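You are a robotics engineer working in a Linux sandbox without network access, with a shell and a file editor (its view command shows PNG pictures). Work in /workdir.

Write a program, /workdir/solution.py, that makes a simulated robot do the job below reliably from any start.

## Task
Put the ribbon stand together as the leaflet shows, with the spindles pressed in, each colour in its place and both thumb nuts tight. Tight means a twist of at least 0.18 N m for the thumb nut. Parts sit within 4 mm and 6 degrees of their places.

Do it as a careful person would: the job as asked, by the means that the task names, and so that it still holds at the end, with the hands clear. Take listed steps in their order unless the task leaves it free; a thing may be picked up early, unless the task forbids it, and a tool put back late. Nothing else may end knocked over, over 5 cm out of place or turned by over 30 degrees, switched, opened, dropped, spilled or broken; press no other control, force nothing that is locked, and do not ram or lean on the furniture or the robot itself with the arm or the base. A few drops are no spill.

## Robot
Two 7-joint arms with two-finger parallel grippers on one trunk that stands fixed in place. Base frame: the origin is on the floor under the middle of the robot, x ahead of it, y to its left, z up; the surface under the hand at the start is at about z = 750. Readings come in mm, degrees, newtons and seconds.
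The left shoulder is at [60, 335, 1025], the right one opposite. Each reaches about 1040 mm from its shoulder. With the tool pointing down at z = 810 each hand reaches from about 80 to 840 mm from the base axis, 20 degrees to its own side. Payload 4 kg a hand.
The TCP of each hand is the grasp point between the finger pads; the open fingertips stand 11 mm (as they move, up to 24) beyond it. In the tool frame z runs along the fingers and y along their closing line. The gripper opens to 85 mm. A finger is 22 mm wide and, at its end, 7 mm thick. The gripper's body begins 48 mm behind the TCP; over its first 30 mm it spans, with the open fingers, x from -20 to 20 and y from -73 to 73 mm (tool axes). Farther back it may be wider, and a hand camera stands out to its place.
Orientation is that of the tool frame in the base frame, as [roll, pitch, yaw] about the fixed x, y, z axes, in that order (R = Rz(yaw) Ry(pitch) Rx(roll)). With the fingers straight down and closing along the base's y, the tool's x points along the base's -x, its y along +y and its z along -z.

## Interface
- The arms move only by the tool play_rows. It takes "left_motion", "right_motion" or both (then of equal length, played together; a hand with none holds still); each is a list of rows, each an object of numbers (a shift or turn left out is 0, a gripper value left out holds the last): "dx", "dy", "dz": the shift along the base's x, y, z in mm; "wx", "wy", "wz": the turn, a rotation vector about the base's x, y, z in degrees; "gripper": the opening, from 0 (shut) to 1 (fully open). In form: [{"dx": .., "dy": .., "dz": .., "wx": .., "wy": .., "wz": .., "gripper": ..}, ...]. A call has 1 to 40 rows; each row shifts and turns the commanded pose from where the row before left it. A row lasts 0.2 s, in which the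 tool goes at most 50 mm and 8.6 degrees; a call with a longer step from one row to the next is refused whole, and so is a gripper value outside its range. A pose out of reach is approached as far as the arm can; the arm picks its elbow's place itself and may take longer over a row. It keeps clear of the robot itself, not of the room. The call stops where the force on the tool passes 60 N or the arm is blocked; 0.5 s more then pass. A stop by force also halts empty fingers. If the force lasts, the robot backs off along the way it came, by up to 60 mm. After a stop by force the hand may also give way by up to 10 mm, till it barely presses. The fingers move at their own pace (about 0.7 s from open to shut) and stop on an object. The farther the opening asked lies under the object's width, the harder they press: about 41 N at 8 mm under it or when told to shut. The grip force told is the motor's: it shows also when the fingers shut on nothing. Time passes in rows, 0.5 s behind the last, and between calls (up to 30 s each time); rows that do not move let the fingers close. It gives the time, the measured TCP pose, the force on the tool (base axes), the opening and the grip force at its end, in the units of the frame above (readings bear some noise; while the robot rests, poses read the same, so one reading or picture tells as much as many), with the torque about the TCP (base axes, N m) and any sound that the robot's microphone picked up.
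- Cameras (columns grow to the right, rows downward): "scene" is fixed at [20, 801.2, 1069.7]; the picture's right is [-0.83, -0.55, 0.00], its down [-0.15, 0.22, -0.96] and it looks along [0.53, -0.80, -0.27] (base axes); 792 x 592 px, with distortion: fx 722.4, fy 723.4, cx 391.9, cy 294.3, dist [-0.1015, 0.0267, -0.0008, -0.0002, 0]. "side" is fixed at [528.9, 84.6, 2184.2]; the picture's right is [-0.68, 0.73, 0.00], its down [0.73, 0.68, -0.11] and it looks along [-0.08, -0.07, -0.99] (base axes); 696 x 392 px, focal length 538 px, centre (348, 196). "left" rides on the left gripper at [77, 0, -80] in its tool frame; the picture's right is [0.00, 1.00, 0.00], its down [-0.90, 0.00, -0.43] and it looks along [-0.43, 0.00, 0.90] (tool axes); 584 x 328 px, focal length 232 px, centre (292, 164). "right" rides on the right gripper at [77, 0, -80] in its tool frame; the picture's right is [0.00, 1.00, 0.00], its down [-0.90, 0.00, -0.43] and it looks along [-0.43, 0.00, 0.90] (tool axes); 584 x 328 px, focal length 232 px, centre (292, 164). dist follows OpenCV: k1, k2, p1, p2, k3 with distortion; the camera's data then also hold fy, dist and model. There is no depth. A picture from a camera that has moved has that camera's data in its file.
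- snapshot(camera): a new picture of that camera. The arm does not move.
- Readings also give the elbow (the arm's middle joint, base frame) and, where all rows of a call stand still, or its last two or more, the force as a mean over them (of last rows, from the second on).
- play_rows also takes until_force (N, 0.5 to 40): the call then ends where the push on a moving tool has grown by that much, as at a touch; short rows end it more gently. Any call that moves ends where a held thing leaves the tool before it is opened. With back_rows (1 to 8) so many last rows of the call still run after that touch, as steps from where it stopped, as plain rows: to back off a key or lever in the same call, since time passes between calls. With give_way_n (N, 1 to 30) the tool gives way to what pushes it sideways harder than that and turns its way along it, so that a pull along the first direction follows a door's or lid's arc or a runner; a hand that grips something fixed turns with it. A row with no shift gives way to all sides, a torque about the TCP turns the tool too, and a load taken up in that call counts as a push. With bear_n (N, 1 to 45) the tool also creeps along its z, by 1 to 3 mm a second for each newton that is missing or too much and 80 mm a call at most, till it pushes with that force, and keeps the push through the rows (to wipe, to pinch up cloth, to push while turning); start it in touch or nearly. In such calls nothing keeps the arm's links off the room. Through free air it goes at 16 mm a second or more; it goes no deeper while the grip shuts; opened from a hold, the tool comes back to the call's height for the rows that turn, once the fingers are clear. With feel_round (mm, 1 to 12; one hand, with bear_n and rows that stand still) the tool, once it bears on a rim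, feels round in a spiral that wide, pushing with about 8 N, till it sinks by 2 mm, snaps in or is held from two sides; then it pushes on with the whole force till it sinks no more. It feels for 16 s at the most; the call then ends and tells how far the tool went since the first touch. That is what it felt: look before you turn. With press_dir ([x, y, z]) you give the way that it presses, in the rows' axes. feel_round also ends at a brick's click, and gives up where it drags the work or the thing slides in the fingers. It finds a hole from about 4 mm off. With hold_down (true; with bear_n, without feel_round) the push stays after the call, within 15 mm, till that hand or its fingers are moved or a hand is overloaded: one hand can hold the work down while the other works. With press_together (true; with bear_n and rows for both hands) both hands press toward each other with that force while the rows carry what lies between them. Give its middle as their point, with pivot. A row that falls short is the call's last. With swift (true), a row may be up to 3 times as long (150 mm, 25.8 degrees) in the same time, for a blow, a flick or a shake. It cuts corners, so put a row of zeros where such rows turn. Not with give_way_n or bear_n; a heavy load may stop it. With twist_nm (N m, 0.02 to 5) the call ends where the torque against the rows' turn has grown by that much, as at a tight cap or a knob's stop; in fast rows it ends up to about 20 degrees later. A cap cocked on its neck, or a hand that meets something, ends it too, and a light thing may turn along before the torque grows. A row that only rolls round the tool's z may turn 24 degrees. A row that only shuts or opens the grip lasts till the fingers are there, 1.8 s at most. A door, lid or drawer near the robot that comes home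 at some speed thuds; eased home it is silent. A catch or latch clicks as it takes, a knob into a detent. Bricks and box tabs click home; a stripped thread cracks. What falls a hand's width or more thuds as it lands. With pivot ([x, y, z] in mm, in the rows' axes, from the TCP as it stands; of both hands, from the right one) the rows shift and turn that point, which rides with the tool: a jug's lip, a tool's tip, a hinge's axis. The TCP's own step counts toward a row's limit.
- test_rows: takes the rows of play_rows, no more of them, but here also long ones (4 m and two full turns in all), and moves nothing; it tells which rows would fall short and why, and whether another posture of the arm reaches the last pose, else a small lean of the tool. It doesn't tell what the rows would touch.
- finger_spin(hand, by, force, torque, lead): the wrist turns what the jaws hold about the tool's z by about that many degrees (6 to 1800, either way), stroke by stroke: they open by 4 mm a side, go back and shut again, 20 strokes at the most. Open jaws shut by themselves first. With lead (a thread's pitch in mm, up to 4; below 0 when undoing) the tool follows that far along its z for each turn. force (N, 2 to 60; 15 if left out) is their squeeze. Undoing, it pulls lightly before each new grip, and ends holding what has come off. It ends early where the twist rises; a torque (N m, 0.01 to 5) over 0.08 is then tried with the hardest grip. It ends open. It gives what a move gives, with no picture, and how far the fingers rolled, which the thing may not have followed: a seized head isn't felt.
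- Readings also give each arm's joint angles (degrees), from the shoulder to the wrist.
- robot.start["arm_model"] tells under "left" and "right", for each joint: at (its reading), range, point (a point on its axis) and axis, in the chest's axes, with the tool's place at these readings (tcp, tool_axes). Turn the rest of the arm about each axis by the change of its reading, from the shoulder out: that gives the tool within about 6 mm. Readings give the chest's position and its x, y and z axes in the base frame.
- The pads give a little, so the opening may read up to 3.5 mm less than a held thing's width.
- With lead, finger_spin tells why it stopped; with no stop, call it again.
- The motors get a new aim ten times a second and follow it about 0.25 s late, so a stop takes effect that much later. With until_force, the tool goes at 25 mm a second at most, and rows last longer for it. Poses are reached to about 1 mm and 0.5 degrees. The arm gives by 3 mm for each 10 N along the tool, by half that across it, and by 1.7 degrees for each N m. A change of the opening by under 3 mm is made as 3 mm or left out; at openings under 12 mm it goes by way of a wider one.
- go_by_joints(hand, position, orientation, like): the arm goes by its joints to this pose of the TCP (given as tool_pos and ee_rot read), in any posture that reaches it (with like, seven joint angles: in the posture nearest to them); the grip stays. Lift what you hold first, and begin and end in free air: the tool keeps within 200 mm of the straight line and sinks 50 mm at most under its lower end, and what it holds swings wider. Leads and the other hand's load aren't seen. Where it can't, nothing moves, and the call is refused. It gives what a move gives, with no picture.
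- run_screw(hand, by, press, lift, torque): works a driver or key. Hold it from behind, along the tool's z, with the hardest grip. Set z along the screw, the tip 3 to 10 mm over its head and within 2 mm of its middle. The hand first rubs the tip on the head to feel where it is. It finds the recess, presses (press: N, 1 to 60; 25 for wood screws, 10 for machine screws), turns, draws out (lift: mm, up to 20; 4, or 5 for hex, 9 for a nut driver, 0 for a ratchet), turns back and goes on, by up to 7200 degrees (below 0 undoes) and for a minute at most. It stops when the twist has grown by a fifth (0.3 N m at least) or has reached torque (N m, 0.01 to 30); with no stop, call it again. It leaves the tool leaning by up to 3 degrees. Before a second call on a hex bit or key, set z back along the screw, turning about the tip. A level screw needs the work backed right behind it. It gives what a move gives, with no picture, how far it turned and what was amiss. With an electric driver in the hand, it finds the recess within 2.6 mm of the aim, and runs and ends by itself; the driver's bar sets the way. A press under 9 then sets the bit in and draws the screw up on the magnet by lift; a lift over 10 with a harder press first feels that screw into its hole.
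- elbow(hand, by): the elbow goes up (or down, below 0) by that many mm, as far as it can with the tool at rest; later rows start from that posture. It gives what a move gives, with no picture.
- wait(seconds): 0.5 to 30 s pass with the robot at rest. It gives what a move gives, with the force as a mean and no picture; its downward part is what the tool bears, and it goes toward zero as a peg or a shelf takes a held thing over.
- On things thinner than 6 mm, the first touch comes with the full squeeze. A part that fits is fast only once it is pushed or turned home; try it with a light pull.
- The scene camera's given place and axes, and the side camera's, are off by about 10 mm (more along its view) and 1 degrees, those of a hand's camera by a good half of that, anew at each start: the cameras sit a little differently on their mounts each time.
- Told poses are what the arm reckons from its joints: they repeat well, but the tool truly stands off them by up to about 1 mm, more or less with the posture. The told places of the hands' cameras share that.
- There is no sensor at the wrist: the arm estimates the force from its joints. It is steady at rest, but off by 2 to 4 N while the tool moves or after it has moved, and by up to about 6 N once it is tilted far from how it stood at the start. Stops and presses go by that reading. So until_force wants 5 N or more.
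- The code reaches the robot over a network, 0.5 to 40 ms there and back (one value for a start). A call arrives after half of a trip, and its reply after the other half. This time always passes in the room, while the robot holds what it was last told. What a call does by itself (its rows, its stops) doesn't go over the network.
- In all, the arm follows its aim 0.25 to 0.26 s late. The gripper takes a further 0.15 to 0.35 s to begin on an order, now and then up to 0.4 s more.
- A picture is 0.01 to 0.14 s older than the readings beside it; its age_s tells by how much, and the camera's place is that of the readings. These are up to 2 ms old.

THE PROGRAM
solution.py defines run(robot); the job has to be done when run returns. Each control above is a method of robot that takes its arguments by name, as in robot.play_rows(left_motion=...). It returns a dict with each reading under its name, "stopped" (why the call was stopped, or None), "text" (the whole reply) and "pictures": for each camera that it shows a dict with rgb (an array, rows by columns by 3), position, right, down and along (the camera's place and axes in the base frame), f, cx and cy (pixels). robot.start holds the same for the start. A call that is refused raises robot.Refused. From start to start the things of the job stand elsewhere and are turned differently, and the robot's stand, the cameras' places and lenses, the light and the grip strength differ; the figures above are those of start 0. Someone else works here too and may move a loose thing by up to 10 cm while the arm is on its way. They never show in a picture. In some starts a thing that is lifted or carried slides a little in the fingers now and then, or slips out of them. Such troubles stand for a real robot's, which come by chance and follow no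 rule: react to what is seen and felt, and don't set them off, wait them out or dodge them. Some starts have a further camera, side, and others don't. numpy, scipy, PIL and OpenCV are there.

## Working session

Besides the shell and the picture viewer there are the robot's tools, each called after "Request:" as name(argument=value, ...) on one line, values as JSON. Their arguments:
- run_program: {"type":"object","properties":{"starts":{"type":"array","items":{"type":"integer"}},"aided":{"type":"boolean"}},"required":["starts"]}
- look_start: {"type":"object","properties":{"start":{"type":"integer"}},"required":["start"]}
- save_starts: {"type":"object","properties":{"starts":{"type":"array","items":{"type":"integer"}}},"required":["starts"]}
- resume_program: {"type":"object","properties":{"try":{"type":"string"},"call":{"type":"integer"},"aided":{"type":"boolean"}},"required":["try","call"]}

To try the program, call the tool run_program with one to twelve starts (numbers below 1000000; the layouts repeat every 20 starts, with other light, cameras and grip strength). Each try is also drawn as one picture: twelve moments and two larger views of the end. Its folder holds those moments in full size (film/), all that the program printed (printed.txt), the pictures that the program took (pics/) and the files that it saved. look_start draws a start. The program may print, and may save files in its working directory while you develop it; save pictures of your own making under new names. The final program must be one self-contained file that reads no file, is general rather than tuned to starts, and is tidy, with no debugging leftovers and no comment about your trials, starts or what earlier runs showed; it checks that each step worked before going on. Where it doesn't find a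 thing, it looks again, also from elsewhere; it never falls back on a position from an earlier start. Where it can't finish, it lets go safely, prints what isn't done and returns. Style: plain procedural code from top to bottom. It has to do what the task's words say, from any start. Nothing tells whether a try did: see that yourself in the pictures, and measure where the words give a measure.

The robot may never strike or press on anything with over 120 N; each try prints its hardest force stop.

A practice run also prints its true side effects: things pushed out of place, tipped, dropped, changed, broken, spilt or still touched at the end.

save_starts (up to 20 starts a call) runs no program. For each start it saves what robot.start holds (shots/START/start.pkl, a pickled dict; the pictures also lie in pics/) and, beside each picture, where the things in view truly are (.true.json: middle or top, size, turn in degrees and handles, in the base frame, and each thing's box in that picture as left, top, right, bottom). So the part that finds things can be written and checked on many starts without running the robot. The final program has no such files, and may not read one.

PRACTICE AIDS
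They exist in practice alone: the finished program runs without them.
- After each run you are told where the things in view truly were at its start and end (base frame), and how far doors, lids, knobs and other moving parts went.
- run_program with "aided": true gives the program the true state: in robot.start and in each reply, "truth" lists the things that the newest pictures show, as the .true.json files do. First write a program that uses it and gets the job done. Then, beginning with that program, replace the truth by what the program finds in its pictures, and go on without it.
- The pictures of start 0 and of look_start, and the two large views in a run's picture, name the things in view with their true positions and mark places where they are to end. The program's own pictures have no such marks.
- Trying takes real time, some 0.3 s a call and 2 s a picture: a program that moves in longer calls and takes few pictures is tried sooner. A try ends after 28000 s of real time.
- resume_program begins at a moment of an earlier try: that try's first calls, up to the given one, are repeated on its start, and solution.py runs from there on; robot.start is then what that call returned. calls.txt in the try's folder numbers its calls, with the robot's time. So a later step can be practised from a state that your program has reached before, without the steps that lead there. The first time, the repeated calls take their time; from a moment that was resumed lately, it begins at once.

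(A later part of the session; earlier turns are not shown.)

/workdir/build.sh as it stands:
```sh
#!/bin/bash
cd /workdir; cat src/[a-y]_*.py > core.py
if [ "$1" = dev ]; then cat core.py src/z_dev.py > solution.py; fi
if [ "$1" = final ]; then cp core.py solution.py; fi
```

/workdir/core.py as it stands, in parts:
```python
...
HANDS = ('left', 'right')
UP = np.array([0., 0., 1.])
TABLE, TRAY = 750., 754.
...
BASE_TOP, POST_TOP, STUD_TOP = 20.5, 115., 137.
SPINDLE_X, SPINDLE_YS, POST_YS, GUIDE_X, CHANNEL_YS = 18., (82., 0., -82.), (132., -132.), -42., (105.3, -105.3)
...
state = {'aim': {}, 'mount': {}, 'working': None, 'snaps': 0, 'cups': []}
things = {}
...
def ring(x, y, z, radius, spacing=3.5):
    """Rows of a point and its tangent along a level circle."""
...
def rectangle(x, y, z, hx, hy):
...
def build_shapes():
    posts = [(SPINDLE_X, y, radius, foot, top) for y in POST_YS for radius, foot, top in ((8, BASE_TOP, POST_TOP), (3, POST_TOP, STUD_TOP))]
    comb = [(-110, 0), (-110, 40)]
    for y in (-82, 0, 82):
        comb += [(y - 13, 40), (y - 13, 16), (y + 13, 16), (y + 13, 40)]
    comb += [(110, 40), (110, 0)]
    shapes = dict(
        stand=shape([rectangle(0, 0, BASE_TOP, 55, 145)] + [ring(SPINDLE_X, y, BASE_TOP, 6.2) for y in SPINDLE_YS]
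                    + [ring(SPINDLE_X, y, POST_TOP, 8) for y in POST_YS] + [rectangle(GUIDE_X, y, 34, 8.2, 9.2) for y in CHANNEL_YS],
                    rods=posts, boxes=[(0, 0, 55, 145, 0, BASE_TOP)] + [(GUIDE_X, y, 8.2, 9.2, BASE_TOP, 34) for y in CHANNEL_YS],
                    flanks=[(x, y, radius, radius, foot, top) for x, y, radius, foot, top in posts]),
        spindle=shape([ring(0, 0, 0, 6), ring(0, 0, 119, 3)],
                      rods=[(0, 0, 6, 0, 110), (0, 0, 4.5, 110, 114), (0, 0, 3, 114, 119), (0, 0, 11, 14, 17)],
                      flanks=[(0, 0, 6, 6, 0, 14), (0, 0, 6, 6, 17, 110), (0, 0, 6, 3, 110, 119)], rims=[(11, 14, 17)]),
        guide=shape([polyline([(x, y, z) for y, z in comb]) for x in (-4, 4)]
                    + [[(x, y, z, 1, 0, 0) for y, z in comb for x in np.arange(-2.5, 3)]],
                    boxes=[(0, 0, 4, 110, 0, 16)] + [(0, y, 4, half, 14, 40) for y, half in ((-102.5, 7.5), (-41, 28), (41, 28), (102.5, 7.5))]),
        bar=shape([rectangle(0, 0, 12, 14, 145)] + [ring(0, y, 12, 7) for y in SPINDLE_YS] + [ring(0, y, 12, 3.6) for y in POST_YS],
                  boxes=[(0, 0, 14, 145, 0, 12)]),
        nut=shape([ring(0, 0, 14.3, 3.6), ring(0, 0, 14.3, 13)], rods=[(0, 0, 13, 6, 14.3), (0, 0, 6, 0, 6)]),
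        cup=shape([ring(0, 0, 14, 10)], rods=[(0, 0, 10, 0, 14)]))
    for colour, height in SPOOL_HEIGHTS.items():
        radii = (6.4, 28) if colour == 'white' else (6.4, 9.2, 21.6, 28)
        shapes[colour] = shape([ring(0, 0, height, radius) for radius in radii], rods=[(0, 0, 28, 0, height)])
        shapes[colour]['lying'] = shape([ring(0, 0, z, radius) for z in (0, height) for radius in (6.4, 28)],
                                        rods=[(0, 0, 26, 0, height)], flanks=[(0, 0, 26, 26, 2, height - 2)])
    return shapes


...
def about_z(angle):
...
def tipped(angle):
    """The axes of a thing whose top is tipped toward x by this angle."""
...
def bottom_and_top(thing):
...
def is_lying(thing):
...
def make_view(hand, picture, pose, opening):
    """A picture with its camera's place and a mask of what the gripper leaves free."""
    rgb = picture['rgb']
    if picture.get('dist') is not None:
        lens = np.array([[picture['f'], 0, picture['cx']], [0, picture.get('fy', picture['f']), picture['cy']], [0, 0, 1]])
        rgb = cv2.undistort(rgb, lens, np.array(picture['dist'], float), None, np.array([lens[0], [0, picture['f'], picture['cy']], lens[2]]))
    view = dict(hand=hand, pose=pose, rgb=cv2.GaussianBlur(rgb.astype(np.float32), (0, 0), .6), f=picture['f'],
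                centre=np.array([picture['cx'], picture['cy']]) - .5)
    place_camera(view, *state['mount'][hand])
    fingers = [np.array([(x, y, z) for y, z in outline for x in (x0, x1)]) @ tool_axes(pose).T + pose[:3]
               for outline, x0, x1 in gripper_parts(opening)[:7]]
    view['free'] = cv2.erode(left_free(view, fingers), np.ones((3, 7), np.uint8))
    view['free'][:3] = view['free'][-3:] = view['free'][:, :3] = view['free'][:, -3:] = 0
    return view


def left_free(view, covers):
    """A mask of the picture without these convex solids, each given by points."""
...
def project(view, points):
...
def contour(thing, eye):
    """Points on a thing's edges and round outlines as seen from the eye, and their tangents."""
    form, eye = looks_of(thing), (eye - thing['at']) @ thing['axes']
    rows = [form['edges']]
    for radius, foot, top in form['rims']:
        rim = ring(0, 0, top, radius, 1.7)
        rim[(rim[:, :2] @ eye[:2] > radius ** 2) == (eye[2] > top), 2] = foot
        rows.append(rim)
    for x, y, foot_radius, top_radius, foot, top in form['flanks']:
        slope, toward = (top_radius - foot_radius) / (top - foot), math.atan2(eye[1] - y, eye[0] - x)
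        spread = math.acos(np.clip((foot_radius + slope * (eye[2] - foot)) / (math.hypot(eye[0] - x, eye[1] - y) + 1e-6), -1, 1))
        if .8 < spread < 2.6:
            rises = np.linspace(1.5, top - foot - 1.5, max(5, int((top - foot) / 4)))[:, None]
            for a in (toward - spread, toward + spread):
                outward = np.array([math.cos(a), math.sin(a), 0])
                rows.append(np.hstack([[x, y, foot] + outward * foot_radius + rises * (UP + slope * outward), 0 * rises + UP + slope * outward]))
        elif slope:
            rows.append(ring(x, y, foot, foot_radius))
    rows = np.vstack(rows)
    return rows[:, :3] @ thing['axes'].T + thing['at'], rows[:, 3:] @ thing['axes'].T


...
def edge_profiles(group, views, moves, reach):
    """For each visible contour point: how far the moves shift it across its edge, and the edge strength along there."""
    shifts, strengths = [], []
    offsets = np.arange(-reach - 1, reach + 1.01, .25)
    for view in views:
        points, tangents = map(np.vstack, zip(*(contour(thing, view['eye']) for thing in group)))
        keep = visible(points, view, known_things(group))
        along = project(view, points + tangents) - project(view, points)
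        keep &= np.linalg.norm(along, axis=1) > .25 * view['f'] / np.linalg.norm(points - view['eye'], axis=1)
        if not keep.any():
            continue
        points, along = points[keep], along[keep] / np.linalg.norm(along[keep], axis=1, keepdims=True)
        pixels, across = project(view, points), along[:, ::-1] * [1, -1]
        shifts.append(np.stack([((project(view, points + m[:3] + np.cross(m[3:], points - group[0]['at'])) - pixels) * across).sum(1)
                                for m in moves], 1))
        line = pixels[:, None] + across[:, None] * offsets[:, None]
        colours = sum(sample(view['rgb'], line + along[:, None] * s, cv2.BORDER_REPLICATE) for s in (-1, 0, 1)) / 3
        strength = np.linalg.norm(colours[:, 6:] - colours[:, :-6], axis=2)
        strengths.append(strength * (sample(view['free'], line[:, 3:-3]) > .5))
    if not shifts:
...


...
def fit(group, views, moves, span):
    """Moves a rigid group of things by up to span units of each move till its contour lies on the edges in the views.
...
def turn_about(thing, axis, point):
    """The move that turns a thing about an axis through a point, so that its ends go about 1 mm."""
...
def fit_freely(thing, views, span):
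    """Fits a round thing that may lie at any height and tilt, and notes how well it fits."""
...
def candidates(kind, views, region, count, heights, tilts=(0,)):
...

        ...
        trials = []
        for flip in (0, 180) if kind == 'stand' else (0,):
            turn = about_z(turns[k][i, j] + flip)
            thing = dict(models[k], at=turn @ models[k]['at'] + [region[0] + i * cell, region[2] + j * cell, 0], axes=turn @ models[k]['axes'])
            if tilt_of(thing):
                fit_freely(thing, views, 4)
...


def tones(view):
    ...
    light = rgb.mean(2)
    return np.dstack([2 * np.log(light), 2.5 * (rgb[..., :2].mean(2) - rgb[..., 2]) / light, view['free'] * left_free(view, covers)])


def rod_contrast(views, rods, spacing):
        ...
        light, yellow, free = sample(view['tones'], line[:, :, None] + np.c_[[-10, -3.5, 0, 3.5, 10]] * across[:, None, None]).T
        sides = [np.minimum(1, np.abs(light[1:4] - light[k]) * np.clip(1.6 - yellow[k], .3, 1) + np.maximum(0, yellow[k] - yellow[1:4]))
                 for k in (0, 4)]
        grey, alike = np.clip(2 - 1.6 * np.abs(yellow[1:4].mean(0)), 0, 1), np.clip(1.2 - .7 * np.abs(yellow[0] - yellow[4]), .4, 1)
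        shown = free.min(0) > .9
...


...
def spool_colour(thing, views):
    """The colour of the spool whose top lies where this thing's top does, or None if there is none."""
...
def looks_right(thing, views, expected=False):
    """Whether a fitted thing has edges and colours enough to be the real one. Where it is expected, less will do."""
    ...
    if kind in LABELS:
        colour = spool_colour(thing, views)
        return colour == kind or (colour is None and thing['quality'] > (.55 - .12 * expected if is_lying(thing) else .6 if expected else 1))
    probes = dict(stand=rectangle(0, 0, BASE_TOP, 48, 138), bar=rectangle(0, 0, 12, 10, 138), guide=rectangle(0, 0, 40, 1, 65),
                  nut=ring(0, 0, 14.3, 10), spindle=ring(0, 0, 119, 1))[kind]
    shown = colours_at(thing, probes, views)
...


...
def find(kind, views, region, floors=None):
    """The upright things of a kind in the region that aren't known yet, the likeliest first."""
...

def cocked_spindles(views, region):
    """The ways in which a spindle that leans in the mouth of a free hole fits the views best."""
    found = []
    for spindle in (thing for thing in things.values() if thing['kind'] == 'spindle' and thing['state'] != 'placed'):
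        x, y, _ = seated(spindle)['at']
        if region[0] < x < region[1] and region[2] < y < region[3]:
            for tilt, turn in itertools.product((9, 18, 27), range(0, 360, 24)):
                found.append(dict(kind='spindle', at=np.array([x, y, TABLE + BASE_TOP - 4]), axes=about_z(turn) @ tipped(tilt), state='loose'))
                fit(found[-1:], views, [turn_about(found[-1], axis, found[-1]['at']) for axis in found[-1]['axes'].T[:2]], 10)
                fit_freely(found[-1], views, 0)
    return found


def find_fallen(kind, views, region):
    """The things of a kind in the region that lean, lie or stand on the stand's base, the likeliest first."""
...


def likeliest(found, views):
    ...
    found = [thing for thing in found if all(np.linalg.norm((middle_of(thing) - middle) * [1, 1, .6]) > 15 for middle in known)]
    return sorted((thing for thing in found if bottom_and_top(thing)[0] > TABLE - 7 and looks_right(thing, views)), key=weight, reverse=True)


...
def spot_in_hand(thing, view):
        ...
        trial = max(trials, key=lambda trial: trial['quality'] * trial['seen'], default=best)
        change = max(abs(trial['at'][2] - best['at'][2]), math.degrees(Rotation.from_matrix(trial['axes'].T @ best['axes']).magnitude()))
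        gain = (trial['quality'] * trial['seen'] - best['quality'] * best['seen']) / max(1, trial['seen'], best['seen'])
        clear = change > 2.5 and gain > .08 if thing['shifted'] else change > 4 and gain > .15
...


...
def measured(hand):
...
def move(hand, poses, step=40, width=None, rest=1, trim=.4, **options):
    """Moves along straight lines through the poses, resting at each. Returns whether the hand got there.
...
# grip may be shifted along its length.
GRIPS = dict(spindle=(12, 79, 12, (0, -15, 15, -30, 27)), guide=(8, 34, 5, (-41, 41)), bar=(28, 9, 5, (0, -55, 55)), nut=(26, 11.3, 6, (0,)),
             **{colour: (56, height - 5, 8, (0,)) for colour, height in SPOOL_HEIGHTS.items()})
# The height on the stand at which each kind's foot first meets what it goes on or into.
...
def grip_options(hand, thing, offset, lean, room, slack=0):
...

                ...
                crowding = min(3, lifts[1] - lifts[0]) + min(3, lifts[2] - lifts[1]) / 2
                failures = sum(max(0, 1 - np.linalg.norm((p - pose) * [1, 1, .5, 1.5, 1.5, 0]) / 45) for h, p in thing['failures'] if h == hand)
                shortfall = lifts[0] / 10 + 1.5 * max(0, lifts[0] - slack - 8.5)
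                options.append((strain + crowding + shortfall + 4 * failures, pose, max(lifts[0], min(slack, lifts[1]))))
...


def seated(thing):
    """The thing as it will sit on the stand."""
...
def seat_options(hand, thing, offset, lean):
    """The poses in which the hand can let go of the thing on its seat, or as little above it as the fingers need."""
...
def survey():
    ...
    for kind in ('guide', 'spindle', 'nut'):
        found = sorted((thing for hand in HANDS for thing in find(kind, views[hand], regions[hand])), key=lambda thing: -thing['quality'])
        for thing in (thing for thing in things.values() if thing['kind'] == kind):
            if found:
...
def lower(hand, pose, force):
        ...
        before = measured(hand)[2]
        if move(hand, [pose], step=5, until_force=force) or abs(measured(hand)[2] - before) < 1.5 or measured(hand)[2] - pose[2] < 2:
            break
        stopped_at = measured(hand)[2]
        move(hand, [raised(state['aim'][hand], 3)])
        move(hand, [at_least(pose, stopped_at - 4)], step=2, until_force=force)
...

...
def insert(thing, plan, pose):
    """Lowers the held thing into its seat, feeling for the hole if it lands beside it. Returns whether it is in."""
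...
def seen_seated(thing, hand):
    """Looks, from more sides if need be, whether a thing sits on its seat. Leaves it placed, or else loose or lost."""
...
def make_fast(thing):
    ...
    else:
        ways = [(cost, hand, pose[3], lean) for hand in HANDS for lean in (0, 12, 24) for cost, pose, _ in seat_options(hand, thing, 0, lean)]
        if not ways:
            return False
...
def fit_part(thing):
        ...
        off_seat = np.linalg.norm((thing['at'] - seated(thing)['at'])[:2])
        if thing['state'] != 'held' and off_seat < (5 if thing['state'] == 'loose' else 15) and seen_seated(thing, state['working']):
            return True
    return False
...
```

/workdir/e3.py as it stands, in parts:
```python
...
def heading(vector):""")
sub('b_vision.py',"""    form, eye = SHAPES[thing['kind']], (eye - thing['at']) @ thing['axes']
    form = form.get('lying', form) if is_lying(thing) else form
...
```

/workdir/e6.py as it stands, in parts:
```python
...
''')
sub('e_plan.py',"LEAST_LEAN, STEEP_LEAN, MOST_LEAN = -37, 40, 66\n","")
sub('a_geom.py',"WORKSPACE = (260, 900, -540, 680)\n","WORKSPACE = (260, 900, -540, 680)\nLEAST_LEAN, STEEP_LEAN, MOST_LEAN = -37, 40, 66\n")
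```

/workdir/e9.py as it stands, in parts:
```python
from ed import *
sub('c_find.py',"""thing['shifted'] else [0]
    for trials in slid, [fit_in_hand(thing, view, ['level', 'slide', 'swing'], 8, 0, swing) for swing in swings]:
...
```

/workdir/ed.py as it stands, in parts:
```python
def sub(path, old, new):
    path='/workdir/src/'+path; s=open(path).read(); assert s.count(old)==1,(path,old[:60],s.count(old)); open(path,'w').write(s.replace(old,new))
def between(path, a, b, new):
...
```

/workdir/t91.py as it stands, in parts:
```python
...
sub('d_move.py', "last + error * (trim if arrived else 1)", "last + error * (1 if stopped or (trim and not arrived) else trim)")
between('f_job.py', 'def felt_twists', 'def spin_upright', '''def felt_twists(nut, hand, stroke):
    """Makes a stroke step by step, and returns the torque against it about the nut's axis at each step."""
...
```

```bash
cd /workdir && cat > /tmp/e.py <<'EOF'
import sys; sys.path.insert(0,'/workdir')
from ed import *
sub('a_geom.py',"""    posts = [(SPINDLE_X, y, radius, foot, top) for y in POST_YS for radius, foot, top in ((8, BASE_TOP, POST_TOP), (3, POST_TOP, STUD_TOP))]
""","""    posts = [(SPINDLE_X, y, *part) for y in POST_YS for part in ((8, BASE_TOP, POST_TOP), (3, POST_TOP, STUD_TOP))]
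    teeth = [(0, y, 4, half, 14, 40) for y, half in ((-102.5, 7.5), (-41, 28), (41, 28), (102.5, 7.5))]
""")
sub('a_geom.py',"""                    + [ring(SPINDLE_X, y, POST_TOP, 8) for y in POST_YS] + [rectangle(GUIDE_X, y, 34, 8.2, 9.2) for y in CHANNEL_YS],
""","""                    + [ring(SPINDLE_X, y, POST_TOP, 8) for y in POST_YS]
                    + [rectangle(GUIDE_X, y, 34, 8.2, 9.2) for y in CHANNEL_YS],
""")
sub('a_geom.py',"""boxes=[(0, 0, 4, 110, 0, 16)] + [(0, y, 4, half, 14, 40) for y, half in ((-102.5, 7.5), (-41, 28), (41, 28), (102.5, 7.5))]),""",
"""boxes=[(0, 0, 4, 110, 0, 16)] + teeth),""")
sub('b_vision.py',"""        rgb = cv2.undistort(rgb, lens, np.array(picture['dist'], float), None, np.array([lens[0], [0, picture['f'], picture['cy']], lens[2]]))
""","""        plain_lens = np.array([lens[0], [0, picture['f'], picture['cy']], lens[2]])
        rgb = cv2.undistort(rgb, lens, np.array(picture['dist'], float), None, plain_lens)
""")
sub('b_vision.py',"""                rows.append(np.hstack([[x, y, foot] + outward * foot_radius + rises * (UP + slope * outward), 0 * rises + UP + slope * outward]))
""","""                upward = UP + slope * outward
                rows.append(np.hstack([[x, y, foot] + outward * foot_radius + rises * upward, 0 * rises + upward]))
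""")
sub('b_vision.py',"""        shifts.append(np.stack([((project(view, points + m[:3] + np.cross(m[3:], points - group[0]['at'])) - pixels) * across).sum(1)
                                for m in moves], 1))
""","""        moved = [project(view, points + m[:3] + np.cross(m[3:], points - group[0]['at'])) for m in moves]
        shifts.append(((np.array(moved) - pixels) * across).sum(2).T)
""")
sub('b_vision.py',"""            turn = about_z(turns[k][i, j] + flip)
            thing = dict(models[k], at=turn @ models[k]['at'] + [region[0] + i * cell, region[2] + j * cell, 0], axes=turn @ models[k]['axes'])
""","""            turn, place = about_z(turns[k][i, j] + flip), [region[0] + i * cell, region[2] + j * cell, 0]
            thing = dict(models[k], at=turn @ models[k]['at'] + place, axes=turn @ models[k]['axes'])
""")
sub('b_vision.py',"""    return np.dstack([2 * np.log(light), 2.5 * (rgb[..., :2].mean(2) - rgb[..., 2]) / light, view['free'] * left_free(view, covers)])
""","""    yellow = (rgb[..., :2].mean(2) - rgb[..., 2]) / light
    return np.dstack([2 * np.log(light), 2.5 * yellow, view['free'] * left_free(view, covers)])
""")
sub('b_vision.py',"""        sides = [np.minimum(1, np.abs(light[1:4] - light[k]) * np.clip(1.6 - yellow[k], .3, 1) + np.maximum(0, yellow[k] - yellow[1:4]))
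                 for k in (0, 4)]
""","""        sides = np.minimum(1, [np.abs(light[1:4] - light[k]) * np.clip(1.6 - yellow[k], .3, 1)
                               + np.maximum(0, yellow[k] - yellow[1:4]) for k in (0, 4)])
""")
sub('c_find.py',"""        colour = spool_colour(thing, views)
        return colour == kind or (colour is None and thing['quality'] > (.55 - .12 * expected if is_lying(thing) else .6 if expected else 1))
""","""        colour = spool_colour(thing, views)
        least_without_colour = .55 - .12 * expected if is_lying(thing) else .6 if expected else 1
        return colour == kind or (colour is None and thing['quality'] > least_without_colour)
""")
between('c_find.py',"def cocked_spindles(","def find_fallen(",'''def cocked_spindles(views, region):
    """The ways in which a spindle that leans in the mouth of a free hole fits the views best."""
    found = []
    for spindle in (thing for thing in things.values() if thing['kind'] == 'spindle' and thing['state'] != 'placed'):
        mouth = np.r_[seated(spindle)['at'][:2], TABLE + BASE_TOP - 4]
        if region[0] < mouth[0] < region[1] and region[2] < mouth[1] < region[3]:
            for tilt, turn in itertools.product((9, 18, 27), range(0, 360, 24)):
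                found.append(dict(kind='spindle', at=mouth, axes=about_z(turn) @ tipped(tilt), state='loose'))
                fit(found[-1:], views, [turn_about(found[-1], axis, mouth) for axis in found[-1]['axes'].T[:2]], 10)
                fit_freely(found[-1], views, 0)
    return found


''')
sub('c_find.py',"""    return sorted((thing for thing in found if bottom_and_top(thing)[0] > TABLE - 7 and looks_right(thing, views)), key=weight, reverse=True)
""","""    found = [thing for thing in found if bottom_and_top(thing)[0] > TABLE - 7 and looks_right(thing, views)]
    return sorted(found, key=weight, reverse=True)
""")
sub('c_find.py',"""        change = max(abs(trial['at'][2] - best['at'][2]), math.degrees(Rotation.from_matrix(trial['axes'].T @ best['axes']).magnitude()))
""","""        turn = Rotation.from_matrix(trial['axes'].T @ best['axes'])
        change = max(abs(trial['at'][2] - best['at'][2]), math.degrees(turn.magnitude()))
""")
sub('e_plan.py',"""GRIPS = dict(spindle=(12, 79, 12, (0, -15, 15, -30, 27)), guide=(8, 34, 5, (-41, 41)), bar=(28, 9, 5, (0, -55, 55)), nut=(26, 11.3, 6, (0,)),
             **{colour""","""GRIPS = dict(spindle=(12, 79, 12, (0, -15, 15, -30, 27)), guide=(8, 34, 5, (-41, 41)), bar=(28, 9, 5, (0, -55, 55)),
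             nut=(26, 11.3, 6, (0,)), **{colour""")
sub('e_plan.py',"""                failures = sum(max(0, 1 - np.linalg.norm((p - pose) * [1, 1, .5, 1.5, 1.5, 0]) / 45) for h, p in thing['failures'] if h == hand)
""","""                failures = sum(max(0, 1 - np.linalg.norm((failed - pose) * [1, 1, .5, 1.5, 1.5, 0]) / 45)
                               for failed_hand, failed in thing['failures'] if failed_hand == hand)
""")
sub('f_job.py',"""        found = sorted((thing for hand in HANDS for thing in find(kind, views[hand], regions[hand])), key=lambda thing: -thing['quality'])
""","""        found = [thing for hand in HANDS for thing in find(kind, views[hand], regions[hand])]
        found.sort(key=lambda thing: -thing['quality'])
""")
sub('f_job.py',"""        if move(hand, [pose], step=5, until_force=force) or abs(measured(hand)[2] - before) < 1.5 or measured(hand)[2] - pose[2] < 2:
            break
        stopped_at = measured(hand)[2]
""","""        arrived = move(hand, [pose], step=5, until_force=force)
        stopped_at = measured(hand)[2]
        if arrived or abs(stopped_at - before) < 1.5 or stopped_at - pose[2] < 2:
            break
""")
sub('f_job.py',"""        ways = [(cost, hand, pose[3], lean) for hand in HANDS for lean in (0, 12, 24) for cost, pose, _ in seat_options(hand, thing, 0, lean)]
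""","""        ways = [(cost, hand, pose[3], lean) for hand, lean in itertools.product(HANDS, (0, 12, 24))
                for cost, pose, _ in seat_options(hand, thing, 0, lean)]
""")
sub('f_job.py',"""        if thing['state'] != 'held' and off_seat < (5 if thing['state'] == 'loose' else 15) and seen_seated(thing, state['working']):
""","""        may_sit = thing['state'] != 'held' and off_seat < (5 if thing['state'] == 'loose' else 15)
        if may_sit and seen_seated(thing, state['working']):
""")
EOF
python /tmp/e.py && ./build.sh; for f in src/[a-f]*.py; do awk -v f=$f 'length>132{print f":"FNR":"length": "$0}' $f; done; python -m pyflakes core.py 2>&1 | head; OMP_NUM_THREADS=1 timeout 120 python t94.py spindle runs/021_start87 | head -3; grep -n "np.mean(sides" core.py
```

```text
python3.13: No module named pyflakes
021 87#23 26s [631. 250.] [([603.0, 319.0, 763.0], 93)] q0.56 n434 t94 z753 e1
021 87#27 26s [614. 382.] [([603.0, 319.0, 763.0], 93)] q0.65 n436 t93 z753 e1 | q0.56 n415 t93 z747 e7 | q0.52 n417 t94 z764 e12
021 87#31 35s [ 614. -198.] [([603.0, 319.0, 763.0], 93)] 
498:        total, seen = total + np.mean(sides, 1).min(0) * grey * alike * shown, seen + shown
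```

```bash
cd /workdir && rm -rf src_023 && cp -r src src_023 && ./build.sh dev && cat exp_mishap.py >> solution.py && python -c "import ast;ast.parse(open('solution.py').read())"
```

```text
(no output)
```

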